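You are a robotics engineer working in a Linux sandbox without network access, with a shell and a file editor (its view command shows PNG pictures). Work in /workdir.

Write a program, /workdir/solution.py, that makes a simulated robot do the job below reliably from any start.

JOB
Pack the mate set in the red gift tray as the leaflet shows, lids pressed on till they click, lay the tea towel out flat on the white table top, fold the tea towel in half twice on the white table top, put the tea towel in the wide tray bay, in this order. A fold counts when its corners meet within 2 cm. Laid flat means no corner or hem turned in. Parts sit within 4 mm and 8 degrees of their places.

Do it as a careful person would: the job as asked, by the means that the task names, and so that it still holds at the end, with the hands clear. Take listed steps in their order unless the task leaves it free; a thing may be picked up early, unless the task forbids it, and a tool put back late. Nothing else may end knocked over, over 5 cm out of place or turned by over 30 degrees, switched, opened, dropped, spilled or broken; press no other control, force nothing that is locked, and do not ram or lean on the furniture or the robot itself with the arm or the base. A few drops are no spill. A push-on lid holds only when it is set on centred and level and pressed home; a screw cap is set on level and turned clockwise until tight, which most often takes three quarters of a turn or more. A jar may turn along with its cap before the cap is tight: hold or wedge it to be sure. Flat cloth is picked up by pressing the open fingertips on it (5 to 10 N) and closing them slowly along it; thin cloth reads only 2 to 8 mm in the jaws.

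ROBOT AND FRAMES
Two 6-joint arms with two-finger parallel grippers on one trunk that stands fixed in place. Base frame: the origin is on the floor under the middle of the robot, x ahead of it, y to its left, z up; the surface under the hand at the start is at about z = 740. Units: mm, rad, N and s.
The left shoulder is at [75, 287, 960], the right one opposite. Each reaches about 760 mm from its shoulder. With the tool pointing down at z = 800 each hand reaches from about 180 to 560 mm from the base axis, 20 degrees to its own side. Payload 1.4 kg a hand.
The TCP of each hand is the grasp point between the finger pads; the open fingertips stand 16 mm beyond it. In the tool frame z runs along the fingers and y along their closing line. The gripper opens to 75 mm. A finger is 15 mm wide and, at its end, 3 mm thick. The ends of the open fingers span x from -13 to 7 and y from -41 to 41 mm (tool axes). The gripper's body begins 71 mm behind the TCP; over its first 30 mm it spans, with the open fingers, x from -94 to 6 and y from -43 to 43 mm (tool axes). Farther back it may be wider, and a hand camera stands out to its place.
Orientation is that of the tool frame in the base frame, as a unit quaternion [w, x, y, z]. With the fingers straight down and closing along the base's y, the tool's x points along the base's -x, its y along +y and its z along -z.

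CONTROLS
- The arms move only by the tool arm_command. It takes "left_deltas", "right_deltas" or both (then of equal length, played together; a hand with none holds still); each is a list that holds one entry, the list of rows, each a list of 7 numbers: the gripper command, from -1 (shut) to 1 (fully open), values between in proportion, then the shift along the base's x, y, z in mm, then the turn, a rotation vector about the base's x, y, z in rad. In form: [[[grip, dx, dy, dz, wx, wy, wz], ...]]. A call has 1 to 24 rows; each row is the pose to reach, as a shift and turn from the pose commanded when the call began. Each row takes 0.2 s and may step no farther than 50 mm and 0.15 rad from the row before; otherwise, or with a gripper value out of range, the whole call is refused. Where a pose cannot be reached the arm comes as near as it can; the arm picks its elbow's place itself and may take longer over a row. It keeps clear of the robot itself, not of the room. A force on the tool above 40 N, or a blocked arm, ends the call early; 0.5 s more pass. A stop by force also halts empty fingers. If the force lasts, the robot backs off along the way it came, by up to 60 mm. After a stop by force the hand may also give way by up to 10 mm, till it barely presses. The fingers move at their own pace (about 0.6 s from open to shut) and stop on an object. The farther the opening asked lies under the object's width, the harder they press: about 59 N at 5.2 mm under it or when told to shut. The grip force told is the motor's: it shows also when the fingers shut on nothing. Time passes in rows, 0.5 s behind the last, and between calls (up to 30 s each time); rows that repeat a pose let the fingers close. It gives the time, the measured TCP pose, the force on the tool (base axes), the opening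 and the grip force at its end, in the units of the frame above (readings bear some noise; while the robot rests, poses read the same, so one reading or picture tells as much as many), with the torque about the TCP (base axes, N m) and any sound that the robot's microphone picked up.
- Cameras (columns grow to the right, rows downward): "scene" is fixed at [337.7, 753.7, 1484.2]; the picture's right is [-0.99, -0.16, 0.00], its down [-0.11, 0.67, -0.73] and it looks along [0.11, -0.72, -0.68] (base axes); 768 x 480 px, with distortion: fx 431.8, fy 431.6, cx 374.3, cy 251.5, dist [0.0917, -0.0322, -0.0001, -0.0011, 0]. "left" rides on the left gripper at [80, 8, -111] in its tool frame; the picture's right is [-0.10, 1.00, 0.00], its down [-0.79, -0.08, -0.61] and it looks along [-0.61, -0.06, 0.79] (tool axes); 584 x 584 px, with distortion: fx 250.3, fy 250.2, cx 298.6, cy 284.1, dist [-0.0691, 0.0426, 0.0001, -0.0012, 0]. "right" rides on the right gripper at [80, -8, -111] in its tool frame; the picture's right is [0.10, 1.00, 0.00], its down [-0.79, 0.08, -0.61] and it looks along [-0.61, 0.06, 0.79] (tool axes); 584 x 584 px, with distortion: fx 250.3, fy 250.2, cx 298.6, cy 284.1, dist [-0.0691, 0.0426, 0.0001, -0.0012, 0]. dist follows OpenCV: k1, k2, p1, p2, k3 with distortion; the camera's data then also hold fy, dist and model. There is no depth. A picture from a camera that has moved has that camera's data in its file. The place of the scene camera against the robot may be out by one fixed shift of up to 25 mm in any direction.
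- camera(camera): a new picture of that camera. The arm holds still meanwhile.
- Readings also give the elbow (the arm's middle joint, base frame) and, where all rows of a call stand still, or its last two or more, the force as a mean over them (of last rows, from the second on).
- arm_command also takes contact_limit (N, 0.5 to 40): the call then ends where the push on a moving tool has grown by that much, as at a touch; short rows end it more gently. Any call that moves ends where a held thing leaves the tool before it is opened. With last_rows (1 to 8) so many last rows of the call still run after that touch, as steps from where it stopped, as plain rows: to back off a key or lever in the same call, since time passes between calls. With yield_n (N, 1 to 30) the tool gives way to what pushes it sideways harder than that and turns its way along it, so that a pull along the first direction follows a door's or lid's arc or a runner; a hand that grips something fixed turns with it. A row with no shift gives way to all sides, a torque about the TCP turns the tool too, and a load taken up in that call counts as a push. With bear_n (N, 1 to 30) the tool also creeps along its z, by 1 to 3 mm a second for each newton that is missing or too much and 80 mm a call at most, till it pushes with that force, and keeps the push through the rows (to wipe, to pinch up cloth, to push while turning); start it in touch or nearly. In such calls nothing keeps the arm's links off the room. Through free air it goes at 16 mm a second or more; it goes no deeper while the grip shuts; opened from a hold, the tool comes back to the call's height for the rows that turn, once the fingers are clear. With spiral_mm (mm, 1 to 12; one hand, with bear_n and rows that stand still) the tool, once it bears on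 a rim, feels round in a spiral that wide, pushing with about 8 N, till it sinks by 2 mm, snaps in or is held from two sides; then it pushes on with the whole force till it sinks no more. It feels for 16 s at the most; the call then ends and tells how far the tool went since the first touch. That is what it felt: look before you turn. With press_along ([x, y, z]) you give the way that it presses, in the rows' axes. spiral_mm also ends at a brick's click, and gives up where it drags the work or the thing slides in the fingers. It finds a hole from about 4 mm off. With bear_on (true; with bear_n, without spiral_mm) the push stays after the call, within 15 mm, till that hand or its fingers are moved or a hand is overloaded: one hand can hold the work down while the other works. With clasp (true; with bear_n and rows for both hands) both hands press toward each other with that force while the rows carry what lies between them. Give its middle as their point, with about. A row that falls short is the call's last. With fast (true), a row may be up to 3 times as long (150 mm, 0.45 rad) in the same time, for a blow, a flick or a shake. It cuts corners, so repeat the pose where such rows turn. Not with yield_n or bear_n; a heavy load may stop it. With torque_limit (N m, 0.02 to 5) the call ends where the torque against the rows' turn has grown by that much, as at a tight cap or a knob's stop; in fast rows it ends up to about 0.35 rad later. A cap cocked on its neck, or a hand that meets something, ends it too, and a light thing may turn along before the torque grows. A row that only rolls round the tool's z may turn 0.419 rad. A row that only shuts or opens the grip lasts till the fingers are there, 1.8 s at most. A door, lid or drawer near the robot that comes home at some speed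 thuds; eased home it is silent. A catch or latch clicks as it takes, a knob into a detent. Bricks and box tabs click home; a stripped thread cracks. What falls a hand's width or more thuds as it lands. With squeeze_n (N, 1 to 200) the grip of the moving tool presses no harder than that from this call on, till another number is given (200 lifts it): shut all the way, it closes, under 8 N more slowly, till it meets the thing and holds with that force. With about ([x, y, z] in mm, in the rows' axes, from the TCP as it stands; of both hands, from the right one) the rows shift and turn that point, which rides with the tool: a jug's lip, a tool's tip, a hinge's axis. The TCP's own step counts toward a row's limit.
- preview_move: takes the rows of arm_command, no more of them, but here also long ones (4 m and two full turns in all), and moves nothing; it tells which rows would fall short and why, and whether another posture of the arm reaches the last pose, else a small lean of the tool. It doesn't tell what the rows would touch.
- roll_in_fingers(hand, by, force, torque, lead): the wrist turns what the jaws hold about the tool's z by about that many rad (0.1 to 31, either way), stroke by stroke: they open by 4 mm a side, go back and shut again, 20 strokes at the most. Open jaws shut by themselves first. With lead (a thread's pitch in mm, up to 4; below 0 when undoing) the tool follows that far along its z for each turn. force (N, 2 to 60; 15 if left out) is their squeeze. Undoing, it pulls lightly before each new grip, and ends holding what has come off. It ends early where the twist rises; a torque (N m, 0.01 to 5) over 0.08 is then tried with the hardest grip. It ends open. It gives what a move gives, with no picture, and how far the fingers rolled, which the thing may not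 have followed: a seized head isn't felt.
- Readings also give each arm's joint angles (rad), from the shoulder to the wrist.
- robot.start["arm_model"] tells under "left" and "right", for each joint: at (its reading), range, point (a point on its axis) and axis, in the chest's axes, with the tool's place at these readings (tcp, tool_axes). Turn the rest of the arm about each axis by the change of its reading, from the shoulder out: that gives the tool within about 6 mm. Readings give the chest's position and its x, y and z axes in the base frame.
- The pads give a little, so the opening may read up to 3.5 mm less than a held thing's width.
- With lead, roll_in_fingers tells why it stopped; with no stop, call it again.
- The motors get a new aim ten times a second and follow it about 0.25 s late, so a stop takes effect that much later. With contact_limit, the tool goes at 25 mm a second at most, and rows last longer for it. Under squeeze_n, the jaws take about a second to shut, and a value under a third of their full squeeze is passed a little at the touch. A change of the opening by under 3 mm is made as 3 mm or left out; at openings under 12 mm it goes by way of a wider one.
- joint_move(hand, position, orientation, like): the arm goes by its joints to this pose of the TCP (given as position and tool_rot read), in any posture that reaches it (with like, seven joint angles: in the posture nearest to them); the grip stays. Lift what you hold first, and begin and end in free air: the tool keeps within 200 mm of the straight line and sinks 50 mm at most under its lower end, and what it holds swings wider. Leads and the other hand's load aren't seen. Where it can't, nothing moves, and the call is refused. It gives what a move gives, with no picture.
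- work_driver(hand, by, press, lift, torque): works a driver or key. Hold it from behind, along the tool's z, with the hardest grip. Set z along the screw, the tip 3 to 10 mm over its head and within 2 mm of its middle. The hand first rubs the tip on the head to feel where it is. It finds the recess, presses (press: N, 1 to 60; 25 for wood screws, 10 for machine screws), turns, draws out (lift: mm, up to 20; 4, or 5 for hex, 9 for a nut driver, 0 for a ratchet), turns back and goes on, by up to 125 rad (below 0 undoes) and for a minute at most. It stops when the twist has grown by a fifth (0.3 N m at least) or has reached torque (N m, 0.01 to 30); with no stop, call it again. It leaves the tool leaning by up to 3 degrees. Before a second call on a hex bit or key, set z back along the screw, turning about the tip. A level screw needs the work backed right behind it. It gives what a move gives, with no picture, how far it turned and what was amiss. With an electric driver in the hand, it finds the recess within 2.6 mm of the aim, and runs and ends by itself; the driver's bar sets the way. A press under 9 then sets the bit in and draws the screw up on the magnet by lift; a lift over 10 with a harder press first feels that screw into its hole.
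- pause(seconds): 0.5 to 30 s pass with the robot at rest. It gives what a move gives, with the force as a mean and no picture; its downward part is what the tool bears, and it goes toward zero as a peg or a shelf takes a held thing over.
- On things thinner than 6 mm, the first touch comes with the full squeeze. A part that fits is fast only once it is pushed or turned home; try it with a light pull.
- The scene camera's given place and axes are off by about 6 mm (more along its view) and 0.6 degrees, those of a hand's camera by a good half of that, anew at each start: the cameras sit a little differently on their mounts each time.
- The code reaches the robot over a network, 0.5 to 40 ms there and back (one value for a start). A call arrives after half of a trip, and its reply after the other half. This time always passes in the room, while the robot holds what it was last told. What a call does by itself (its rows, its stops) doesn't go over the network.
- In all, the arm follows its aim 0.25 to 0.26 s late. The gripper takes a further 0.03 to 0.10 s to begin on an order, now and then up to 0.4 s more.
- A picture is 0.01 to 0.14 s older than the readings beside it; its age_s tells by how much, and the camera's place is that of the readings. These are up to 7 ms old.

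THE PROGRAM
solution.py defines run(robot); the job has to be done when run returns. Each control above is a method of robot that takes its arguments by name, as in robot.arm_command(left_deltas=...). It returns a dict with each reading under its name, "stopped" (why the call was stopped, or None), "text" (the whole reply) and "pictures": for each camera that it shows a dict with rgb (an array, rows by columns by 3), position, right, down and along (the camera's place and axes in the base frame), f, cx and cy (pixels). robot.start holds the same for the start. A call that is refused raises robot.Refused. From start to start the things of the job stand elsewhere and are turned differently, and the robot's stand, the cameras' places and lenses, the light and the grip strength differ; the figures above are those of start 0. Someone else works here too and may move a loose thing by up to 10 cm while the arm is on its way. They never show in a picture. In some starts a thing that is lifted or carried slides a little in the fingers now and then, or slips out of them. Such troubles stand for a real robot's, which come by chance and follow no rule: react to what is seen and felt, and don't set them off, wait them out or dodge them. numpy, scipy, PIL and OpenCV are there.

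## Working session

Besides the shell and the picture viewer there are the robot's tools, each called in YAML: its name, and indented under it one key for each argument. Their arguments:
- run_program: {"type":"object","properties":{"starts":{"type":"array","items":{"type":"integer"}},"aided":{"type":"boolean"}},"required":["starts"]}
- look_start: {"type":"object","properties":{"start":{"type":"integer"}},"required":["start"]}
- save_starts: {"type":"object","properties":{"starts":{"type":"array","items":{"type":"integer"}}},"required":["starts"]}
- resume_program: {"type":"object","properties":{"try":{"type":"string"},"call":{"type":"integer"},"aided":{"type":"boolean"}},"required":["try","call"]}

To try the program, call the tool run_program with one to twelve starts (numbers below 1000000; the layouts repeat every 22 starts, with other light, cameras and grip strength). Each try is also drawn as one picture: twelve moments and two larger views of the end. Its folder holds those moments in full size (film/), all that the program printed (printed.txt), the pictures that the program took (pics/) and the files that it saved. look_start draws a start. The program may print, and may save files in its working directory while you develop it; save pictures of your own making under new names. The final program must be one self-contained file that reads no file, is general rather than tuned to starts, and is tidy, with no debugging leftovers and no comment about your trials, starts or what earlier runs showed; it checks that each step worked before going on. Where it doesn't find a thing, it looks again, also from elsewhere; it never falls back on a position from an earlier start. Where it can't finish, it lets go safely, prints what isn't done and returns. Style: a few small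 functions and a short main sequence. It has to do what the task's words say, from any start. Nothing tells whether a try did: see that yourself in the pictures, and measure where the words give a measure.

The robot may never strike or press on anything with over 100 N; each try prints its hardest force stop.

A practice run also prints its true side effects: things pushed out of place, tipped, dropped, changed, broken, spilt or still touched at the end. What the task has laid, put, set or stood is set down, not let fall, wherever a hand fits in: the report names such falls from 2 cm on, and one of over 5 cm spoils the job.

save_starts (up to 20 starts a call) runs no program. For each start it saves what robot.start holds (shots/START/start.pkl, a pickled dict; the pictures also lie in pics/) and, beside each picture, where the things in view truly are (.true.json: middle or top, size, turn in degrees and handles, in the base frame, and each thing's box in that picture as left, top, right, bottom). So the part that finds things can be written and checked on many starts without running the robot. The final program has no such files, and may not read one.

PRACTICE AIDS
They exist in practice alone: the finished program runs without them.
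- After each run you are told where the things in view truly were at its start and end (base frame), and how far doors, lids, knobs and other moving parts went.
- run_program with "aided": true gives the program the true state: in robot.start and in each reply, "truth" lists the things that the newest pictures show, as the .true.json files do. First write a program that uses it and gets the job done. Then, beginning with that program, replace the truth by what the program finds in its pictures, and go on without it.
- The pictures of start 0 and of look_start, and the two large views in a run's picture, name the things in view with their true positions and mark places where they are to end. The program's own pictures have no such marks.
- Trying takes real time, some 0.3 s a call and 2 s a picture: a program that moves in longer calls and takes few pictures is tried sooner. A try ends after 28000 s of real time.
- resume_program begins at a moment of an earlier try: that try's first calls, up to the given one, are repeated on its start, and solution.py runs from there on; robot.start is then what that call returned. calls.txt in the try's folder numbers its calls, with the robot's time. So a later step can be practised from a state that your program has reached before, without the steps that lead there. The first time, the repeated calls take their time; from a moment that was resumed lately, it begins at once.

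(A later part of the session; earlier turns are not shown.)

```bash
cd /workdir && cat src/hands.py
```

```text
# ---------------------------------------------------------------- handling cloth

def tip_at(point, frame):
    """The hand's pose with its fingertips at this point."""
    return point - frame @ [7 * np.clip(-12 * frame[2, 0], -1, 1), 0, 16], frame


def tips(arm):
    return 2 * arm.point - tip_at(arm.point, arm.frame)[0]


def yaw_of(frame):
    return wrap(heading(frame[:, 1]) - 90)


def pinch_pose(arm, point, yaw, leeway=10):
    """The point, or else the nearest that can be reached, with a steep frame near this yaw that has level fingertips."""
    best = np.clip((point[0] - 480) / 4, 0, 16) * np.cos(np.radians(yaw))
    options = sorted(product(range(-leeway, leeway + 1, 10), range(-36, 61, 4)), key=lambda pair: abs(pair[0]) + abs(pair[1] - best))
    for shift in range(0, 80, 8):
        spot = np.maximum(point + shift * unit(at([390, point[1]], point[2]) - point), [205, -1000, 0])
        for swing, tilt in options:
            poses = [tip_at(at(spot, TABLE + z), facing(yaw + swing, tilt)) for z in (0, 60)]
            if all(arm.reaches(*pose, 0.04) and off_base(pose) > 0 for pose in poses):
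                return spot, poses[0][1]
    raise Trouble(f"the {arm.name} hand cannot reach the towel")


def sweep(paths, frames, step=30.0, within=12.0):
    """Takes the fingertips along these points; the hands lean away from the given frames only as reach demands."""
    def pose(arm, point):
        return tip_at(point, arm.leaned(tip_at(point, frames[arm])[0], frames[arm]))

    return travel({arm: [pose(arm, np.maximum(point, [195, -1000, 0])) for point in points] for arm, points in paths.items()}, step, within)


def towel_view(bench, arm, pose):
    """A picture from this pose of the open hand, without the packed half of the tray."""
    arm.gap = 75
    move(arm, pose[0], arm.leaned(*pose), step=45, within=25)
    view = View(arm)
    view.hide(placed(bench.tray, [(x, y, z) for x in (-150, 150) for y in (-212, -40) for z in (0, 100)]))
    hide_board(view)  #D
    return view


def look_down(bench, arm, point, frame, height=165):
    """A close picture of a place on the table, from a hand that stands much as it will when it grips there."""
    return towel_view(bench, arm, (at(point, CLOTH) - frame @ [35, 0, height], frame))


def hover(spots, heights):
    return {arm: [tip_at(at(point, TABLE + z), frame) for z in heights] for arm, (point, frame) in spots.items()}


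def close_on(spots, push=7, inward=None):
    """Closes the fingertips along the cloth that they press on, and lifts a little. The inward finger, if told, stays."""
    def rows(way):
        return {arm: [tip_at(at(point + (inward[arm] * shut / 2 if inward else 0), floor[arm] + z), frame) for shut, z in way]
                for arm, (point, frame) in spots.items()}

    floor, start = {arm: tips(arm)[2] for arm in spots}, max(arm.gap for arm in spots)
    if V.get('film'): TAG[0], was = 'T pressed', TAG[0]; [View(arm) for arm in spots]; TAG[0] = was  #D
    say('floor', [round(float(z - TABLE), 1) for z in floor.values()])  #D
    for _ in range(8):
        gap = min(max(arm.opening for arm in spots) - 4, start)
        gaps = np.r_[np.linspace(gap, 0, 3 + int(gap / 5)), 0, 0, 0, 0]
        if not play(rows([(start - gap, 0) for gap in gaps]), {arm: np.where(gaps > 12, gaps, 0) for arm in spots}, push)["stopped"]:
            break
    play(rows([(start, z) for z in (0, 0, 6, 12, 12)]), pushes=[3, 0, 0, 0, 0])
    say('held', [(arm.opening, arm.grip) for arm in spots])  #D
    return has_cloth(*spots)


def pinch(spots, gap, push=7, above=80, inward=None):
    """Comes down on these spots, each a point and a frame, with the fingers this far open, and pinches the cloth."""
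    for arm in spots:
        arm.gap = gap
    travel(hover(spots, [above, 25]), 40, 4)
    play(hover(spots, [16, 8, 3, 2, 2, 2]), pushes=[0, 0, 0, 2, 4, 5])
    return close_on(spots, push, inward)


def pinch_corners(corners, gap=42):
    """Pinches corners. The fingers come from within and open there, so that they first lay over what stands up."""
    def rows(way):
        return {arm: [tip_at(at(point + corners[arm][1] @ [x, y, 0], TABLE + z), frame) for x, y, z in way]
                for arm, (point, frame) in spots.items()}

    spots = {arm: pinch_pose(arm, placed(pose, CORNER_GRIP), heading(-pose[1][:, 0] * arm.side) - 90, 90) for arm, pose in corners.items()}
    for arm in spots:
        arm.gap = 13
        say('take_end', arm.name, True, spots[arm][0], 0, round(yaw_of(spots[arm][1])), gap)  #D
    travel(rows([(22, 55, 75), (22, 52, 20)]), 40, 5)
    way = [(21, 38, 16), (20, 24, 14), (18, 10, 13), (16, 0, 12), (11, 0, 12), (5, 0, 12), *[(0, 0, z) for z in (12, 12, 7, 3, 2, 2, 2)]]
    gaps = [13] * 4 + [22, 32] + [gap] * 7
    play(rows(way), {arm: gaps for arm in spots}, [0] * 10 + [2, 4, 5])
    return close_on(spots)


def has_cloth(*arms):
    return all(arm.gap < 9 and 0.7 < arm.opening < 22 and arm.grip > 1.5 for arm in arms)


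def raise_hands(arms):
    """Draws the hands up from the table, round the robot's base plate."""
    sweep({arm: [np.maximum(tips(arm) + z * UP, [x, -1000, 0]) for x, z in ((215, 35), (262, 70), (280, 130))] for arm in arms},
          {arm: arm.frame for arm in arms}, 25, 40)


def release(arms, gap=50):
    """Opens the fingers just over the table and draws them up out of the cloth."""
    frames = {arm: facing(yaw_of(arm.frame)) for arm in arms}
    if any(tips(arm)[2] > TABLE + 45 for arm in arms):
        sweep({arm: [at(tips(arm), TABLE + 20)] for arm in arms}, frames)
    fingers({arm: max(gap, arm.gap) for arm in arms})
    raise_hands(arms)


def park(arm):
    move(arm, np.array([330, 500 * arm.side, 990.0]), facing(15 * arm.side, 5), step=45, within=50)


def overview(bench):
    """The open corners, those with a turned hem, and the green points of the towel, from four pictures of the left hand."""
    park(bench.right)
    seen, green = [], []
    for x, y in ((280, 400), (390, 400), (370, 110), (270, 90)):
        view = towel_view(bench, bench.left, (np.array([x, bench.right_edge + y, 1020]), facing(0, 6)))
        seen += [(length(pose[0] - view.eye[0]), pose, hem_shows(view, pose)) for pose in corners_in(view)]
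        green.append(green_points(view))
    corners, turned = [], []
    for _, pose, is_open in sorted(seen, key=lambda entry: entry[0]):
        if not corner_near(corners + turned, pose[0], 30):
            (corners if is_open else turned).append(pose)
    say('corners', [c[0][:2].round() for c in corners])  #D
    say('turned', [c[0][:2].round() for c in turned])  #D
    return corners, turned, np.vstack(green)


# ---------------------------------------------------------------- laying the towel out

CORNER_GRIP = np.array([29.0, 12.0, 0.0])
NEAR_EDGE = 208.0


def flat_corners(corners):
    """Near right, near left, far right and far left corner, if the towel lies flat in front of the robot; else None."""
    for first in corners:
        places = placed(first, [[0, 0, 0], [TOWEL[0], 0, 0], [0, TOWEL[1], 0], [*TOWEL, 0]])
        four = [corner_near(corners, place, 70) for place in places]
        if first[1][1, 0] > 0.95 and first[1][0, 1] > 0 and all(four):
            misses = pdist([pose[0][:2] for pose in four]) - pdist(places)
            say('flat misses', misses)  #D
            if np.abs(misses).max() < 20:
                return four
    return None


def extremes(points):
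    return points[list(np.unravel_index(cdist(points, points).argmax(), (len(points),) * 2))]


def take_corner(bench, arm, end, outward):
    """Pinches the corner, or else the end of the stripe, at one end of a long edge. Returns the yaw for holding it, or None."""
    for attempt in range(3):
        view = look_down(bench, arm, end - 25 * outward, pinch_pose(arm, end - 15 * outward, 0, 90)[1], 140)
        corner = corner_near(corners_in(view), end, 60)
        if not corner or corner[1][:, 0] @ outward > -0.2 or not hem_shows(view, corner):
            break
        if pinch_corners({arm: joined(corner, (np.array([2, 5, 0]) * attempt, np.eye(3)))}, 44 + 5 * attempt):
            return wrap(yaw_of(arm.frame) - heading(-corner[1][:, 0] * arm.side) + 90)
        release([arm])
    return take_stripe(bench, arm, end, unit(outward * [2.5, 1, 0]), 0, reach=90)


def find_stripe_end(bench, arm, near, outward, yaw, reach):
    """The end of a stripe, at its height as two pictures tell it, and the direction along it; or None."""
    rays, heights = [], CLOTH + np.arange(0, 50, 2.0)[:, None]
    for _ in range(4):
        view = look_down(bench, arm, near + 15 * outward + 60 * len(rays) * np.cross(outward, UP), facing(yaw), 140)
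        if not (found := stripe_end(view, near, outward, reach)):
            return None
        if length((found[0] - near)[:2]) < 40:
            rays.append(view.ground(view.project(found[0]), heights))
        near = found[0]
        if len(rays) == 2:
            near = rays[0][length(rays[0] - rays[1]).argmin()]
            break
    say('stripe_end', near, found[1], len(rays))  #D
    return near, found[1]


def take_stripe(bench, arm, near, outward, yaw, inset=13, gap=42, push=7, reach=200):
    """Pinches the hem at the end of a stripe. Returns the yaw for holding it, or None."""
    for attempt in range(4):
        if found := find_stripe_end(bench, arm, near, outward, yaw, reach):
            near, inward = found
            aligned = heading(inward * (-1 if outward[0] > 0.5 else 1))
            point = near + (inset + 6 * attempt - 0.3 * (near[2] - CLOTH)) * inward + 4 * (gap < 45) * toward(aligned - 90 * arm.side)
            spot = pinch_pose(arm, at(np.maximum(point, [0, bench.tray_edge + 40, 0]), CLOTH), aligned, 90)
            say('take_end', arm.name, False, spot[0], 0, round(yaw_of(spot[1])), gap)  #D
            if pinch({arm: spot}, gap, push, above=110):
                return float(np.clip(wrap(yaw_of(arm.frame) - aligned), -60, 60))
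            release([arm])
    return None


def trailing_end(bench, arm, point, outward):
    """The green point that lies farthest out in a direction, as seen from above a place; or None."""
    TAG[0] = 'T drag'  #D
    green = green_points(look_down(bench, arm, point, facing(0), 220))
    TAG[0] = 'T end'  #D
    green = green[green[:, 1] > bench.tray_edge + 10]
    return green[(green @ outward).argmax()] if len(green) else None


def take_heap(bench, green):
    """Draws a heap open by the end of its top stripe and takes the two corners that this lays bare. Returns the yaws for holding it."""
    left, right = bench.left, bench.right
    near, y = min(extremes(green), key=lambda end: end[0]), bench.right_edge + 45
    frames = {left: facing(0), right: facing(10, 10)}
    if take_stripe(bench, right, green.mean(0) + [20, -80, 0], toward(-80), 70, 30, 48, 10) is None:
        return {right: None}
    start = tips(right)
    sweep({right: [start + [0, -20, 25], at(start + [10, -70, 0], TABLE + 150), [380, near[1] - 190, TABLE + 230],
                   [390, near[1] - 270, TABLE + 150], [390, near[1] - 320, TABLE + 70]]}, frames)
    end = trailing_end(bench, left, near + [30, -60, 0], toward(135))
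    if end is None or end[1] < max(tips(right)[1] + 230, bench.tray_edge + 60):
        park(left)
        sweep({right: [at(tips(right), TABLE + 260), [340, y + 230, TABLE + 260], [320, y + 90, TABLE + 100], [300, y, TABLE + 20]]}, frames)
        release([right])
        park(right)
        end = trailing_end(bench, left, [290, y + 150, 0], toward(135))
    if end is None or take_stripe(bench, left, end, toward(190), 0) is None:
        return {right: None}
    raise_hands([left, right])
    if has_cloth(right):
        sweep({right: [[380, y, TABLE + 150], [355, y, TABLE + 60], [345, y, TABLE + 20]],
               left: [[370, y + 330, TABLE + 170], *[[345, y + 350, TABLE + 170]] * 2]}, frames)
        release([right])
    sweep({left: [[335, y + 440, TABLE + 120]]}, frames)
    end = trailing_end(bench, right, [330, y + 50, 0], toward(205))
    return {left: 0, right: None if end is None else take_stripe(bench, right, end, toward(185), 0)}


HANG_WAY = (0, 480), (0, 600), (0, 600), (0, 600), (30, 520), (80, 430), (170, 340), (310, 260), (430, 200)


def hand_over(bench, holder, taker):
    """Lets the towel hang free from one hand and draws it down to that hand's side. The other pinches the corner that hung lowest."""
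    y, outward = bench.tray_edge + 210 - 120 * holder.side, toward(90 * taker.side)
    park(taker)
    raise_hands([holder])
    points = [at(tips(holder), TABLE + 380), *(np.array([320, y + holder.side * out, TABLE + z]) for out, z in HANG_WAY)]
    poses = [tip_at(point, facing(holder.bearing(point), (point[2] - TABLE) / 6)) for point in points]
    travel({holder: [(point, holder.leaned(point, frame)) for point, frame in poses[:4]]}, 30, 40); scene('high')  #D
    travel({holder: [(point, holder.leaned(point, frame)) for point, frame in poses[4:]]}, 30, 40); scene('drawn')  #D
    end = trailing_end(bench, taker, [320, y + 60 * holder.side, 0], outward) if has_cloth(holder) else None
    return None if end is None else take_stripe(bench, taker, end, outward, 0, reach=80)


def take_diagonal(bench, corners, green):
    """Takes the towel, however it lies, by two opposite corners. Returns the yaws for holding it."""
    left, right, yaw = bench.left, bench.right, None
    within = [corner for corner in corners if length(corner[0] - right.foot) < 600 and corner[0][1] > bench.tray_edge + 30]
    if green[:, 1].max() < bench.tray_edge + 70:
        point = green[length(green - placed(bench.tray, BAY)).argmin()]
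        yaw = 0 if pinch({right: pinch_pose(right, point, 0)}, 50, 10, 110) else None
    elif within:
        yaw = take_corner(bench, right, within[0][0], -within[0][1][:, 0])
    elif take_stripe(bench, left, green[green[:, 1].argmax()], toward(90), 0, reach=120) is not None:
        yaw = hand_over(bench, left, right)
        release([left])
    return {right: yaw, left: None if yaw is None or hand_over(bench, right, left) is None else 0}


def edge_ends(green, corners, how):
    """The right and the left end of the near or the far edge, each with its outward direction."""
    outwards = [toward(side * (45 if how == "far" else 135)) for side in (-1, 1)]
    points = np.vstack([green, *(corner[0] for corner in corners)])
    return [(points[(points @ outward).argmax()], outward) for outward in outwards]


def take_edge(bench, ends):
    """Takes the towel by the two ends of an edge. Returns the yaws for holding it."""
    left, right = bench.left, bench.right
    if (yaw := take_corner(bench, right, *ends[0])) is None:
        return {right: None}
    make_room(right, ends[1][0])
    return {right: yaw, left: take_corner(bench, left, *ends[1])}


def make_room(right, target):
    """Swings the right hand, with its corner, round the place that the left hand is going to."""
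    offset = at(tips(right) - target, 0)
    if offset[1] > -250:
        side = np.sign(offset[0])
        goal = target + [side * min(abs(offset[0]), np.sqrt(max(length(offset) ** 2 - 290 ** 2, 0))), -290, 0]
        raise_hands([right])
        sweep({right: [at([np.clip(goal[0], 290, 480), goal[1]], TABLE + 90)]}, {right: right.frame})


def stretch(bench, frames, start):
    """Draws the raised hands apart until the towel is taut. Returns the y of each hand, or None after a slip."""
    left, right = bench.left, bench.right
    span = length(tips(left) - tips(right))
    for wanted in np.arange(max(span - 25, 270), 580, 20):
        sweep({right: [[400, start, 960]], left: [[400, start + wanted, 960]]}, frames, within=40)
        span = tips(left)[1] - tips(right)[1]
        say('stretch', round(wanted), round(span))  #D
        if not has_cloth(left, right):
            return None
        if 9 < wanted - span < 40:
            break
    return {right: start, left: start + span - 6}


def draw(sides, frames, way, step=25):
    """Takes both hands side by side along a way of (x, height over the table)."""
    sweep({arm: [[x, y, TABLE + z] for x, z in way] for arm, y in sides.items()}, frames, step)


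def smooth_out(outward, start=12, end=56):
    """Opens the fingers along the cloth, each hand in its direction: the inner finger stays and the outer one draws the cloth flat."""
    spots = {arm: (tips(arm) - arm.gap / 2 * outward[arm] * (arm.gap > 9), arm.frame) for arm in outward}
    play(hover({arm: (tips(arm), arm.frame) for arm in outward}, (5, 2, 2, 2)), pushes=[0, 1, 2, 2])
    gaps = np.linspace(start, end, 6)
    play({arm: [tip_at(at(point + outward[arm] * gap / 2, tips(arm)[2]), frame) for gap in gaps] for arm, (point, frame) in spots.items()},
         {arm: gaps for arm in outward}, 2)
    ease(*outward)
    return spots


def stroke(spots, outward, start):
    """Comes down with the inner finger on a spot and the fingers this far open, and smooths the cloth outward from there."""
    for arm in spots:
        arm.gap = max(arm.gap, 13)
    travel({arm: [tip_at(at(tips(arm), max(tips(arm)[2], TABLE + 38)), arm.frame)] for arm in spots}, 20, 20)
    for arm in spots:
        arm.gap = start
    travel(hover({arm: (point + outward[arm] * start / 2, frame) for arm, (point, frame) in spots.items()}, (38, 38, 30)), 25, 3)
    smooth_out(outward, start, 66)


def sideways(arms):
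    return {arm: unit(at(arm.frame[:, 1], 0)) * arm.side for arm in arms}


def swing_down(sides, frames, way):
    """Lets the towel hang over the first point of a way and takes it down the rest so quickly that its hem trails as it lands."""
    draw(sides, frames, [(380, 375), (way[0][0], 375), *[way[0]] * 4], 20)
    scene('hang')  #D
    poses = {arm: [tip_at(np.array([x, y, TABLE + z]), frames[arm]) for x, z in way[1:]] for arm, y in sides.items()}
    play({arm: [tip_at(np.array([x, sides[arm], TABLE + z]), arm.leaned(*pose)) for (x, z), pose in zip(way[1:], poses[arm])]
          for arm in sides}, fast=True)


LANDING = (326, 350), (232, 318), (218, 215), (180, 170), (128, 143), (86, 105), (55, 85), (35, 58), (20, 40), (5, 21), (0, 10)


def lay_out(bench, yaws, how):
    """Lets the towel hang from both hands and lays it down, drawing its near edge near or its far edge far. Returns the hands' span."""
    frames = {arm: facing(yaw, 16 * (how == "far") * np.cos(np.radians(yaw))) for arm, yaw in yaws.items()}
    raise_hands(frames)
    if not (sides := stretch(bench, frames, bench.right_edge + 45)):
        return 0
    span = sides[bench.left] - sides[bench.right]
    way = [(545 - distance if how == "far" else 218 + distance, height * (1 if span < TOWEL[0] else 0.8)) for distance, height in LANDING]
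    swing_down(sides, frames, way[:-2])
    draw(sides, {arm: pinch_pose(arm, at([way[-1][0], sides[arm]], CLOTH), yaw)[1] for arm, yaw in yaws.items()}, way[-2:])
    say('RESULT lay', how, round(span)); scene('lay ' + how)  #D
    if span < TOWEL[0] and all(abs(yaw) < 35 for yaw in yaws.values()):
        smooth_out(sideways(frames))
    return span


def take_free_corner(bench):
    """The towel lies doubled along its diagonal. The left hand changes over to the right hand's neighbour along the long edge."""
    release([bench.left])
    end = trailing_end(bench, bench.left, [430, tips(bench.right)[1] + 340, 0], toward(15))
    return None if end is None else take_corner(bench, bench.left, end, toward(15))


def spread(bench, heap):
    """Lifts and lays the towel until it lies flat. Returns its corners."""
    done = []
    for attempt in range(V['lays'] + 1):
        TAG[0] = 'T overview'  #D
        corners, turned, green = overview(bench)
        if len(green) < 30:
            raise Trouble("the towel is not to be seen")
        say('STATE', attempt, corners_truth(), done)  #D
        if four := flat_corners(corners) or V.get('cheat') and true_four(bench, attempt):
            say('FLAT', attempt, bool(flat_corners(corners)))  #D
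            return four
        if attempt == V['lays']: break  #D
        park(bench.left)
        TAG[0] = 'T end'  #D

        def promise(how):
            (right, _), (left, _) = edge_ends(green, corners, how)
            marks = [2 if corner_near(corners, end, 45) else 0 if corner_near(turned, end, 60) else 1 for end in (right, left)]
            return min(marks) - 1.2 * (done[-1:] == [how]) - done[-2:].count(how) / 2 - 9 * (left[1] - right[1] < 330)

        how = max(("far", "near"), key=promise)
        say('RESULT plan', how, promise(how), heap)  #D
        if promise(how) > -5 and (len(corners) > 1 or len(done) % 4 < 3):
            yaws = take_edge(bench, edge_ends(green, corners, how))
        else:
            how, yaws = "near", take_heap(bench, green) if heap and not done else take_diagonal(bench, corners, green)
        done.append(how)
        if None not in yaws.values() and lay_out(bench, yaws, how) > TOWEL[0] and how == "near":
            yaws[bench.left] = take_free_corner(bench)
            if None not in yaws.values():
                lay_out(bench, yaws, how)
        release([bench.right, bench.left])
    raise Trouble("the towel does not lie flat")
```

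```bash
cd /workdir && cat src/fold.py src/towel.py src/debug.py src/exp.py
```

```text
# ---------------------------------------------------------------- folding the towel

FOLD_WAY = [(485, 325, 60), (445, 315, 58), (400, 298, 55), (350, 270, 50), (315, 240, 45), (302, 205, 40), (308, 170, 35),
            (335, 130, 22, 12), (365, 85, 12, 26), (385, 45, 6, 30)]
OVERHANG = 19.0


def inspect(bench, arm, point, tag, height=150):
    TAG[0] = 'T ' + tag
    view = look_down(bench, arm, point, facing(0), height)
    say('RESULT', tag, pairs(), TRUTH['tea towel']['top_z'])  #D
    return view


def pitched(arm, point, frame, pitch, lean=0):
    """The hand's pose with its fingertips at a point, leaning outward and swung forward by as much of this pitch as it can."""
    frames = [about(0, -np.radians(lean * arm.side)) @ about(1, -np.radians(angle)) @ frame for angle in np.arange(pitch, -12, -4)]
    poses = [pose for pose in (tip_at(point, frame) for frame in frames) if arm.reaches(*pose, 0.03) and off_base(pose) > 8]
    return poses[0] if poses else tip_at(point, arm.leaned(*tip_at(point, frames[0])))


def carry(sides, frames, way, step=20, within=30):
    """Takes both hands side by side along a way of (x, height over the table, pitch, lean). An x may be told for each hand."""
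    travel({arm: [pitched(arm, np.array([x[arm] if isinstance(x, dict) else x, y, TABLE + z]), frames[arm], *angles) for x, z, *angles in way]
            for arm, y in sides.items()}, step, within)


def first_fold(bench, four):
    """Lifts the towel by its far corners, lays its lower half down and draws the upper half over it. Returns its ends."""
    arms = [bench.right, bench.left]
    TAG[0] = 'T far'  #D
    park(bench.left)
    yaws = take_edge(bench, [(corner[0], toward(angle)) for corner, angle in zip(four[2:], (-45, 45))])
    if None in yaws.values():
        raise Trouble("the towel's corners could not be pinched")
    frames = {arm: facing(yaws[arm], -np.degrees(np.arcsin(arm.frame[2, 0]))) for arm in arms}
    carry({arm: tips(arm)[1] for arm in arms}, frames, [(515, 50, 18), (480, 130, 38)], 30, 40)
    if not (sides := stretch(bench, {arm: about(1, -0.7) @ frames[arm] for arm in arms}, bench.tray_edge + 150)):
        raise Trouble("the towel slipped")
    carry(sides, frames, [(440, 320, 55), *[(505, 375, 60)] * 3, (505, 345, 60), *FOLD_WAY], 18)
    TAG[0] = 'T fold1 aim'  #D
    hems = {arm: lower_hem(View(arm), tips(arm), arm.side) for arm in arms}
    true = {arm: true_corner(at([420, sides[arm] + 30 * arm.side], 0), False, 90)[0][0] for arm in arms}  #D
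    say('RESULT hems', [hems[arm] and round(hems[arm]) for arm in arms], [round(true[arm]) for arm in arms])  #D
    goals = {arm: (hem or FOLD_WAY[0][0] - 35) - 16 for arm, hem in hems.items()}
    carry(sides, frames, [({arm: x - 8 for arm, x in goals.items()}, 30, 5, 10), (goals, 12, 0, 0)], 12, 4)
    TAG[0] = 'T fold1 laid'; View(arms[0]); View(arms[1]); say('RESULT laid', round(sides[arms[1]] - sides[arms[0]]), pairs())  #D
    middle, along = sum(tips(arm) for arm in arms) / 2, unit(at(tips(arms[1]) - tips(arms[0]), 0))
    ends = [(at(middle + 235 * arm.side * along - 70 * np.cross(along, UP), CLOTH), about(2, np.radians(heading(-arm.side * along)))) for arm in arms]
    outward = sideways(arms)
    stroke(smooth_out(outward), outward, 24)
    release(arms)
    say('RESULT fold1 done', pairs())  #D
    return ends


def slant(lean, tilt, yaw):
    """Fingers that lean across their jaws, tips toward the robot's right."""
    return about(2, np.radians(yaw)) @ about(0, -np.radians(lean)) @ facing(0, tilt)


def shove(arm, point, shift, swing=0, yaw=0, gap=70):
    """Presses the open fingertips on the cloth at a point, and slides and turns it. Returns the motion as a pose."""
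    arm.gap = gap
    spot = {arm: pinch_pose(arm, point, yaw, 0)}
    travel(hover(spot, [70, 28]), 40, 8)
    play(hover(spot, [18, 10, 6, 6, 6]), pushes=[0, 0, 1, 3, 3])
    start, frame = tips(arm), arm.frame
    for attempt in range(3):
        miss = at(start + shift - tips(arm), 0)
        if length(miss) < 3.5:
            break
        shares = np.r_[np.linspace(0, 1, 2 + int(max(length(miss) / 18, abs(swing) / 6 * (attempt == 0))))[1:], 1, 1]
        poses = [(at(tips(arm) + share * (miss + (4 + 3 * attempt) * unit(miss)), start[2]), about(2, np.radians(swing * max(share, attempt > 0))) @ frame) for share in shares]
        play({arm: [tip_at(point, arm.leaned(*tip_at(point, frame))) for point, frame in poses]}, pushes=3)
        say('shove', shift, swing, 'miss', tips(arm) - start - shift, round(wrap(yaw_of(arm.frame) - yaw_of(frame) - swing)))  #D
    turned = about(2, np.radians(yaw_of(arm.frame) - yaw_of(frame)))
    motion = at(tips(arm) - turned @ start, 0), turned
    ease(arm)
    raise_hands([arm])
    return motion


def look_at_end(bench, arm, end, height=200):
    """The pose of an end of the folded towel as the hand sees it from above, and the picture."""
    view = look_down(bench, arm, placed(end, [20, 0, 0]), facing(0), height)
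    return end_near(view, end) or end, view


def slide_out(bench, ends):
    """Slides the folded towel until its left end overhangs the table a little. Returns its ends."""
    for attempt in range(4):
        TAG[0] = 'T slide'  #D
        ends[1], view = look_at_end(bench, bench.left, ends[1], 220)
        bench.table_edge = bench.table_edge if attempt else table_edge(view, ends[1][0] + [0, 130, 0], 170)
        way = bench.table_edge + OVERHANG - ends[1][0][1]
        say('RESULT edge', bench.table_edge - bench.tray_edge, 'way', round(way), pairs())  #D
        if abs(way) < 5:
            break
        motion = shove(bench.left, placed(ends[int(way > 0)], [100, 0, 0]), np.array([0, way, 0]))
        ends = [joined(motion, end) for end in ends]
    return ends


def grip_overhang(arm, hem, yaw, depth, lean=35):
    """Grips all layers of an edge that overhangs the table, one finger coming from below."""
    tilt = next((tilt for tilt in range(4, 40, 3) if arm.reaches(*tip_at(at(hem + [0, -10, 0], TABLE + 40), slant(lean, tilt, yaw)), 0.03)), 40)
    frame, outward = slant(lean, tilt, yaw), toward(yaw + 90)

    def rows(way):
        return {arm: [tip_at(at(hem + out * outward, TABLE + z) - gap / 2 * frame[:, 1], frame) for out, z, gap in way]}

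    arm.gap, low = 75, -depth / np.tan(np.radians(lean)) - 0.45 * depth
    travel(rows([(22, 70, 75), (22, low + 10, 75), (10, low, 75)]), 30, 6)
    travel(rows([(-depth, low, 75)]), 10, 3)
    TAG[0] = 'T under'; View(arm)  #D
    way = np.c_[-depth - np.array([0, 0, 0, 1, 3, 5, 6, 6, 6, 6]), np.r_[np.linspace(low + 8, 16, 6), 16, 16, 16, 16], [66, 56, 46, 36, 26, 14, 0, 0, 0, 0]]
    play(rows(way), {arm: way[:, 2]})
    say('RESULT held', arm.opening, lean, tilt); TAG[0] = 'T held'; View(arm)  #D
    if not has_cloth(arm):
        raise Trouble("the towel's overhanging edge could not be gripped")
    return tilt


TURN_WAY = [(0.06, 55, 15), (0.2, 110, 0), (0.36, 165, -5), (0.5, 190, -10), (0.64, 165, -15), (0.8, 110, -25), (0.92, 62, -42),
            (0.98, 34, -52), (1, 22, -52)]


def second_fold(bench, ends):
    """Takes the left end of the folded towel where it overhangs the table, and turns it over onto the right end. Returns that end."""
    arm, aside = bench.left, V['aside']
    park(bench.right)
    ends = slide_out(bench, ends)
    TAG[0] = 'T aim'  #D
    ends[0], _ = look_at_end(bench, arm, ends[0])
    ends[0], _ = look_at_end(bench, arm, ends[0])
    yaws = heading(ends[0][1][:, 0]) - 90, heading(ends[1][1][:, 0]) + 90
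    tilt = grip_overhang(arm, placed(ends[1], [0, aside, 0]), yaws[1], 16)
    start, goal = tips(arm), placed(ends[0], [12, -aside, 0])
    way = [tip_at(at(start + share * (goal - start), TABLE + z), slant(lean, tilt, yaws[1] + share * (yaws[0] - yaws[1]))) for share, z, lean in TURN_WAY]
    travel({arm: way[:7]}, 20, 30)
    TAG[0] = 'T arc low'; View(arm); say('RESULT low', pairs())  #D
    travel({arm: way[7:]}, 12, 4)
    TAG[0] = 'T arc laid'; View(arm); say('RESULT laid2', pairs())  #D
    draw_out(arm, -ends[0][1][:, 0])
    TAG[0] = 'T fold2 done'  #D
    look_at_end(bench, arm, ends[0]); say('RESULT fold2 done', pairs(), TRUTH['tea towel']['top_z'])  #D
    return ends[0]


def draw_out(arm, outward):
    """Opens a hand that leans on an edge of the towel, and draws its lower finger out from under it."""
    point, upper = tips(arm), arm.frame[:, 1] * np.sign(arm.frame[2, 1])
    way = [(13, 0, 0), (22, 4, 0), (28, 14, 0), (28, 26, 2), (28, 38, 10), (28, 46, 30)]
    play({arm: [tip_at(point + gap / 2 * upper + out * outward + z * UP, arm.frame) for gap, out, z in way]}, {arm: [gap for gap, *_ in way]})
    raise_hands([arm])


def take_packet(bench, end):
    """Turns the folded towel a quarter round, slides a long side over the table's edge and grips it there. Returns its end, from the fingertips."""
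    arm, hems = bench.left, V['side'] == 'hems'
    middle, grip = placed(end, [116, 0, 0]), np.array([100, -86, 0] if hems else [116, 86, 0])
    swing = (180 if hems else 0) - heading(end[1][:, 0])
    end = joined(shove(arm, middle, at([350, bench.table_edge - 110], CLOTH) - middle, swing, -60 if hems else 55), end)
    for _ in range(4):
        TAG[0] = 'T turned'  #D
        end, _ = look_at_end(bench, arm, end)
        way = bench.table_edge + 28 - placed(end, grip)[1]
        say('RESULT turned', round(way), pairs())  #D
        if abs(way) < 5:
            break
        end = joined(shove(arm, placed(end, [116, 0, 0]), np.array([0, way, 0])), end)
    grip_overhang(arm, placed(end, grip), wrap(heading(end[1][:, 0]), 180), 25)
    return -grip @ about(2, np.pi * hems) + [0, 28, 0], about(2, np.pi * hems)


RIM_WAY = (-200, 230, 62), (115, 220, 66), (115, 215, 66), (115, 165, 66), (100, 145, 64), (68, 120, 60), (35, 95, 56), (5, 70, 52), (-18, 50, 48)


def lay_on_rim(bench, held):
    """Carries the hanging packet to the tray and lays it down, half in the bay and half on the rim. Returns its end."""
    arm, start, yaw = bench.left, tips(bench.left), heading(bench.tray[1][:, 0])
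    x = -placed(held, [116, 0, 0])[0]
    way = [(at(start - [0, back, 0], TABLE + z), slant(lean, 0, yaw)) for back, z, lean in ((5, 60, 42), (25, 150, 52), (50, 225, 60))]
    way += [(placed(bench.tray, [x, TRAY_HALF[1] - inside, z]), slant(lean, 0, yaw)) for inside, z, lean in RIM_WAY]
    way = [tip_at(point, arm.leaned(*tip_at(point, frame))) for point, frame in way]
    travel({arm: way[:6]}, 22, 30)
    TAG[0] = 'T carried'; View(arm); scene('carried'); say('RESULT carried', pairs())  #D
    travel({arm: way[6:]}, 14, 6)
    TAG[0] = 'T on rim'; View(arm); say('RESULT on rim', pairs())  #D
    end = joined((at(tips(arm), CLOTH), bench.tray[1]), held)
    draw_out(arm, bench.tray[1][:, 1])
    park(arm)
    return end


def draw_into_bay(bench, end):
    """Slides the packet off the rim, to the middle of the bay."""
    arm, bay = bench.right, placed(bench.tray, BAY - [0, 5, 0])
    for attempt in range(3):
        TAG[0] = 'T bay look'  #D
        view = look_down(bench, arm, placed(end, [90, 0, 0]), facing(0, 5), 230)
        end = end_near(view, end, CLOTH + (10 if attempt else 22)) or end
        middle, swing = placed(end, [116, 0, 0]), wrap(heading(bench.tray[1][:, 0]) - heading(end[1][:, 0]), 180)
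        say('RESULT bay', (bay - middle)[:2], round(swing), pairs(), TRUTH['tea towel']['top_z'])  #D
        if length((bay - middle)[:2]) < 16 and abs(swing) < 7:
            say('RESULT place', (corners() + bench.d - bay).astype(int).tolist(), np.array(TRUTH['tea towel']['centre']) + bench.d - bay)  #D
            return
        point = at([middle[0], min(middle[1], max(middle[1] - 55, bay[1] + 25))], CLOTH)
        shift = at(bay + (point - middle) @ about(2, np.radians(swing)).T - point, 0)
        end = joined(shove(arm, point, shift, swing, gap=34), end)
    raise Trouble("the towel does not lie in the bay")


# ---------------------------------------------------------------- seeing the towel

TOWEL = np.array([460.0, 345.0])
CLOTH = TABLE + 2
GREEN = (-1, 2, -1)
STRIPES = (18.6, 34.6), (46.0, 53.0)
DOTS = np.array([(x, y, 0) for x in np.linspace(101.5, 358.5, 5) for y in np.linspace(48, 297, 4)])
DOT_RADII = np.array([8.2, 15.8, 0])


def greens(view):
    mask = (view.tint(GREEN) > 0.42) & (view.g - view.r > -0.03) & (view.g - view.b > 0.12) & (view.g > -1.9)
    return cv2.medianBlur(np.uint8(mask), 3) & view.free


def green_points(view):
    """Points of the towel's stripes and dots, as they lie on the table."""
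    pixels = pixels_of(greens(view))
    points = view.ground(pixels, CLOTH) if len(pixels) else np.zeros((0, 3))
    points = points[(np.abs(points[:, :2] - [390, 100]) < [270, 560]).all(1)]
    if len(points) < 30:
        return points[:0]
    points = points[::1 + len(points) // 1000]
    groups = fclusterdata(points, 85, "distance")
    return points[groups == np.bincount(groups).argmax()]


def stripe_end(view, near, outward, reach):
    """The outer end of the largest piece of stripe near a point, and the direction along it from there; or None."""
    mask = greens(view)
    pixels = pixels_of(mask)
    if len(pixels):
        mask[tuple(pixels[length(view.ground(pixels, CLOTH) - near) > reach].T[::-1])] = 0
    pixels = pixels_of(largest_patch(mask))
    if len(pixels) < 200:
        return None
    points = view.ground(pixels, CLOTH + 8)
    apart = length(points - points[(points @ outward).argmax()])
    last, piece = points[apart < 24], points[apart < 60]
    inward = np.linalg.eigh(np.cov(piece.T))[1][:, 2]
    inward *= np.sign(inward @ (piece.mean(0) - last.mean(0)) + 1e-9)
    return last.mean(0) + inward * np.percentile((last - last.mean(0)) @ inward, 3), inward


def corner_outline(view, eye):
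    """A corner's own x runs along the long edge and its y along the short one."""
    curves = [DOTS[0] + circle(0, 1, 0, 340, 16) * DOT_RADII]
    for low, high in STRIPES:
        curves += [line([low, 95, 0], [low, 32, 0], 9), line([high, 32, 0], [high, 95, 0], 9)]
    layer = view.tint(GREEN)
    return [(points if eye[2] > 0 else points[::-1], layer) for points in curves]


def dots_in(view, height=CLOTH):
    """The middle of each dot in the picture, with the heading of its short axis."""
    count, labels = cv2.connectedComponents(greens(view))
    for label in range(1, count):
        points = view.ground(pixels_of(labels == label), height)
        if len(points) > 15:
            sizes, axes = np.linalg.eigh(np.cov(points[:, :2].T))
            if np.all(np.abs(2 * np.sqrt(np.abs(sizes)) - DOT_RADII[:2]) < [4, 6]):
                yield points.mean(0), heading(axes[:, 0])


def by_dots(view, pose, spot, height=CLOTH):
    """A corner's pose, corrected so that the dots near this spot of the towel lie where they are seen; or None."""
    seen = np.array([middle for middle, _ in dots_in(view, height)]).reshape(-1, 3)
    seen = seen[(cdist(seen, placed(pose, DOTS)).min(1) < 28) & (length(seen - placed(pose, spot)) < 165)]
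    if len(seen) < 2:
        return None
    expected = placed(pose, DOTS[cdist(seen, placed(pose, DOTS)).argmin(1)])
    first, second = (points - points.mean(0) for points in (expected, seen))
    swing = about(2, np.arctan2(np.cross(first, second)[:, 2].sum(), (first * second).sum()))
    say('dots', len(seen), seen.mean(0) - expected.mean(0), length(first @ swing.T - second).max().round(1))  #D
    return seen.mean(0) + swing @ (pose[0] - expected.mean(0)), swing @ pose[1]


def corners_in(view, stacked=False):
    """The poses of the corners that lie open. In a stack, stripes of a lower layer may show beyond a corner."""
    green, found = greens(view), []
    stripe = line([26.6, 35, 0], [26.6, 90, 0], 8)
    beyond = np.array([[x, -y - 24 * stacked, 0] for x in range(6, 47, 5) for y in (8, 15)])

    def covered(pose, points, mask=green):
        return sample(mask, view.project(placed(pose, points)), 0).mean()

    for (middle, yaw), swing, flip in product(dots_in(view), (0, 180), (0, np.pi)):
        frame = about(2, np.radians(yaw + swing)) @ about(0, flip)
        guess = middle - frame @ DOTS[0], frame
        if covered(guess, stripe) > 0.3 and covered(guess, beyond) < 0.5:
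            scale = 250 / length(guess[0] - view.eye[0])
            pose, share = fit([view], corner_outline, guess, [6, 6, 4, 3, 3, 5], (round(9 * scale), round(1 + 3 * scale), 2))
            SCORE.append((pose[0], round(share, 2), covered(pose, stripe), round(covered(pose, beyond, view.free - green), 2)))  #D
            if share > 0.68 and covered(pose, stripe) > 0.7 and covered(pose, beyond, view.free - green) > 0.9:
                frame = about(2, np.radians(heading(pose[1][:, 0]))) @ about(0, np.pi * (pose[1][2, 2] < 0))
                found.append((view.ground(view.project(pose[0]), CLOTH + 3 * stacked)[0], frame))
    return found


def hem_shows(view, corner):
    """Tells whether the wide stripe runs right up to where this corner's hem should be."""
    x, y, _ = placed(undone(corner), view.ground(pixels_of(greens(view)), CLOTH)).T
    stripe = y[(np.abs(x - 27) < 14) & (np.abs(y - 20) < 45)]
    say('hem', corner[0][:2], len(stripe) and np.percentile(stripe, 3).round(1))  #D
    return len(stripe) > 20 and np.percentile(stripe, 3) < 15


def corner_near(corners, point, reach):
    """The corner nearest to a point, or None if there is none within reach."""
    apart = [length((pose[0] - point)[:2]) for pose in corners]
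    return corners[np.argmin(apart)] if corners and min(apart) < reach else None


def table_edge(view, near, reach):
    """The y of the table's left edge abreast of a point, looked for within reach of it."""
    steps, best = np.arange(-reach, reach + 1.0), []
    x, y = np.meshgrid(np.arange(-150, 151, 5.0), steps, indexing="ij")
    plain = view.free & (1 - cv2.dilate(greens(view), np.ones((7, 7))))
    for slope in np.linspace(-0.04, 0.04, 9):
        pixels = view.project(at(near, TABLE) + np.dstack([x, y + slope * x, 0 * x]))
        light, free = sample(view.g + view.b, pixels), sample(plain, pixels, 0)
        fall = (np.clip(light[:, :-6] - light[:, 6:], -0.3, 0.6) * free[:, :-6] * free[:, 6:]).sum(0)
        fall = np.convolve(fall, [1, 2, 3, 2, 1], "same")
        best.append((fall.max(), near[1] + steps[fall.argmax() + 3]))
    return max(best)[1]


def patches(view, height):
    """The green patches of a picture, largest first, as points at this height."""
    count, labels, stats, _ = cv2.connectedComponentsWithStats(greens(view), connectivity=4)
    return [view.ground(pixels_of(labels == label), height) for label in 1 + np.argsort(-stats[1:, 4]) if stats[label, 4] > 15]


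def end_near(view, guess, height=CLOTH + 6):
    """An end of the folded towel, as its wide stripe shows it: the middle of its hem, with x pointing inward. Or None."""
    for points in patches(view, height):
        along = np.linalg.eigh(np.cov(points.T))[1][:, 2]
        inward = np.cross(along, UP) * np.sign(np.cross(along, UP) @ guess[1][:, 0])
        low, high = np.percentile((points - points.mean(0)) @ along, [0.3, 99.7])
        hem = at(points.mean(0) + along * (low + high) / 2 - inward * np.mean(STRIPES[0]), CLOTH)
        if high - low > 110 and length(hem - guess[0]) < 90 and inward @ guess[1][:, 0] > 0.8:
            say('RESULT end', hem, round(heading(inward)), 'width', round(high - low), 'prior', guess[0][:2], round(heading(guess[1][:, 0])))  #D
            return hem, about(2, np.radians(heading(inward)))
    say('RESULT end None')  #D
    return None


def lower_hem(view, tip, side):
    """The x of the lower layer's hem, whose stripe shows on the outer side of the fingertips; or None."""
    points = view.ground(pixels_of(greens(view)), CLOTH) - tip
    points = points[(np.abs(points[:, 0] - 30) < 90) & (np.abs(points[:, 1] * side - 24) < 26)]
    return tip[0] + np.percentile(points[:, 0], 99) if len(points) > 40 else None


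import pickle, time, traceback
np.set_printoptions(precision=1, suppress=True, linewidth=200)
LOG = open("log.txt", "w")
PICS = []
FITS = []
SCORE = [0, 0]
TRUTH = {}
T0 = time.time()
def say(*a):
    print(*a, file=LOG, flush=True)
def note(reply, rows, first, options):
    for arm, poses in rows.items():
        p, R = poses[min(first + 23, len(poses) - 1)]
        say(f"  t{reply['time_s']:.1f} r{time.time()-T0:.0f} {arm.name[0]} n{len(poses)}", p, 'e', arm.point - p, np.degrees(turn_vector(arm.frame @ R.T)), 'F', arm.force, 'op', arm.opening, options or '', reply['stopped'] or '')
    extra = [l for l in reply['text'].split('\n') if not l.startswith(('left_', 'right_', 'chest', 'time_s')) and 'joints allow' not in l]
    extra = [l[:110] for l in extra if 'stops so far' not in l]
    if extra: say('    >>', extra)
TAG = ['']
def keep(reply, name, arm=None, tag=''):
    tag = tag or TAG[0]; del FITS[:]
    p = reply['pictures'][name]
    for t in reply.get('truth') or []: TRUTH[t['name']] = t
    PICS.append(dict(cam=name, tag=tag, taken=reply.get('taken'), pic={k: (cv2.imencode('.png', np.array(p[k]))[1] if k == 'rgb' else p[k]) for k in p.keys()}, truth=reply.get('truth'),
        arm=arm and {k: v for k, v in arm.__dict__.items() if k != 'robot'}))
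    t = TRUTH.get('tea towel')
    say('PIC', len(PICS) - 1, name, tag, *((np.array(t['own_corners']).astype(int).tolist(), t['lies_open'], t['top_z']) if t and (tag.startswith('T') or name == 'scene') else ()))
def shot(robot, name, arm=None, tag='T'):
    keep(robot.camera(camera=name), name, arm, tag)
def corners():
    return np.array(TRUTH['tea towel']['own_corners'])
def run(robot):
    ROBOT.append(robot)
    try:
        main(robot)
    except Exception:
        say(traceback.format_exc()); print(traceback.format_exc()[-150:])
    pickle.dump(PICS, open('log.pkl', 'wb'))
NAMES = {("tin", "green"): "green yerba tin", ("tin", "pink"): "pink sugar tin", ("tin", "orange"): "orange coffee tin", ("cup", "cup"): "wooden mate cup",
         ("lid", "green"): "green tin lid", ("lid", "pink"): "pink tin lid", ("lid", "orange"): "orange tin lid", "straw": "steel drinking straw"}
def true_miss(key):
    if NAMES[key] not in TRUTH: return ''
    t, tr = TRUTH[NAMES[key]], TRUTH['red gift tray']
    P = at(tr['centre'], 740), about(2, np.radians(wrap(tr['yaw'], 90)))
    goal = STRAW_SEAT[0] if key == 'straw' else at(RINGS[key[1]], SEAT_HEIGHTS[key[0]] + HEIGHTS[key[0]] / 2)
    return f"TRUE {placed(P, goal) - t['centre']} tilt {t['tilt']} tray {tr['centre'][:2]} {tr['yaw']}"
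SCENES = np.array([[338, 754, 1484], [236, 1400, 1979], [-519, 797, 2226], [156, -425, 1776], [208, -835, 1928], [-326, 812, 2268], [331, 1068, 1771], [42, -158, 2112], [104, 756, 1421], [116, 385, 1684], [344, 506, 1565], [246, 730, 1453], [-216, 669, 1892], [68, 250, 2211], [-287, 766, 2322], [-362, -1708, 2275], [163, 761, 1502], [169, -710, 1705], [14, 1080, 1592], [42, -868, 2013], [-100, -1410, 1892], [262, -1164, 1674], [230, 790, 1944], [-216, 1721, 2261], [68, 263, 1856], [169, -256, 1815], [301, -577, 1696], [211, -574, 1701], [310, 1028, 1818], [230, -591, 1612], [183, -901, 1413], [209, 607, 1507], [78, 858, 1632], [-60, 1000, 2182], [78, -877, 1955], [-503, 854, 2146], [-17, 392, 1730], [175, 710, 1536], [-796, -2533, 1814], [73, 913, 1107], [-88, -741, 2011], [-191, -1916, 2148], [206, 157, 1855], [47, -1097, 2282], [-57, -688, 2006], [210, 1340, 2052], [246, -659, 1699], [191, -666, 1669], [353, -789, 1476], [-367, 724, 2296], [272, 831, 1495], [-453, -2289, 2268], [206, 153, 1881], [137, -459, 1795], [84, 983, 2102], [209, 525, 1655], [-234, 802, 2319], [-367, 854, 2232], [-368, 715, 2312], [57, 17, 1876], [10, 113, 1872], [201, 18, 1944], [58, -972, 1889], [110, -1232, 1633], [-57, -74, 2174], [-540, -2348, 2329], [331, 800, 1409], [212, 870, 1959], [181, -193, 1905], [202, -807, 1555], [218, -547, 1707], [-649, -985, 1921], [406, 788, 1561], [222, 624, 1503], [67, -1156, 1634], [295, 513, 1618], [383, 639, 1395], [201, -73, 1840], [209, 781, 1435], [124, 96, 1889]])
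ROBOT = []
def start_no():
    return int(length(SCENES - ROBOT[0].start['pictures']['scene']['position']).argmin())
def scene(tag):
    shot(ROBOT[0], 'scene', None, tag)
def hide_board(view):
    for n in ('green tin lid', 'green yerba tin'):
        if n in TRUTH: view.hide(np.vstack([circle(TRUTH[n]['centre'] + np.array([0, 0, z]), 55) for z in ((-10, 15) if 'lid' in n else (-45, 45))]))

class Desk: pass
V = dict(lays=4)
def fresh(robot):
    L, R = Arm(robot, 'left'), Arm(robot, 'right')
    TAG[0] = 'cal'; say('start', start_no())
    b = Desk(); b.left, b.right = L, R
    b.tray = calibrate(R)
    move(R, [330, -580, 1000], facing(-30, 10))
    calibrate(L, b.tray)
    b.d = b.tray[0] - at(TRUTH['red gift tray']['centre'], TABLE)
    b.tray_edge = b.tray[0][1] + 212
    b.right_edge = max(b.tray[0][1] + 212 + 50, -70)
    return b
def rel(): c = corners(); return (c - c.mean(0)).round().astype(int).tolist()
def corners_truth():
    c = corners(); return (pdist(c[:, :2]) - pdist([[0, 0], [465, 0], [465, 349], [0, 349]])).round(), c[:, 2], TRUTH['tea towel']['lies_open'], TRUTH['tea towel']['top_z']
def pairs():
    c = corners(); return ' '.join(f"{i}{j}:{(c[i] - c[j]).astype(int).tolist()}" for i, j in ((0, 3), (1, 2), (3, 2))).replace(', ', ',') + f' max {pdist(c).max():.0f}'
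BENCH = []
def true_corner(point, stacked, reach=70):
    c = corners() + BENCH[0].d; near = [p for p in c if length((p - point)[:2]) < reach] or [point]
    p = max(near, key=lambda p: p[2]) if stacked else min(near, key=lambda p: p[2]); right = p[1] < BENCH[0].tray_edge + 330
    return at(p, CLOTH), about(2, np.radians(90 if right else -90)) @ about(0, np.pi * right)
def true_four(b, attempt):
    miss, _, lies, _ = corners_truth()
    if lies < 0.93 or np.abs(miss).max() > (30 if attempt > 1 else 20): return None
    c = corners() + b.d; c = c[np.argsort(c[:, 0])]; c = [*sorted(c[:2], key=lambda p: p[1]), *sorted(c[2:], key=lambda p: p[1])]
    return [(at(p, CLOTH), about(2, np.radians(90 if k % 2 == 0 else -90)) @ about(0, np.pi * (k in (0, 3)))) for k, p in enumerate(c)]
```

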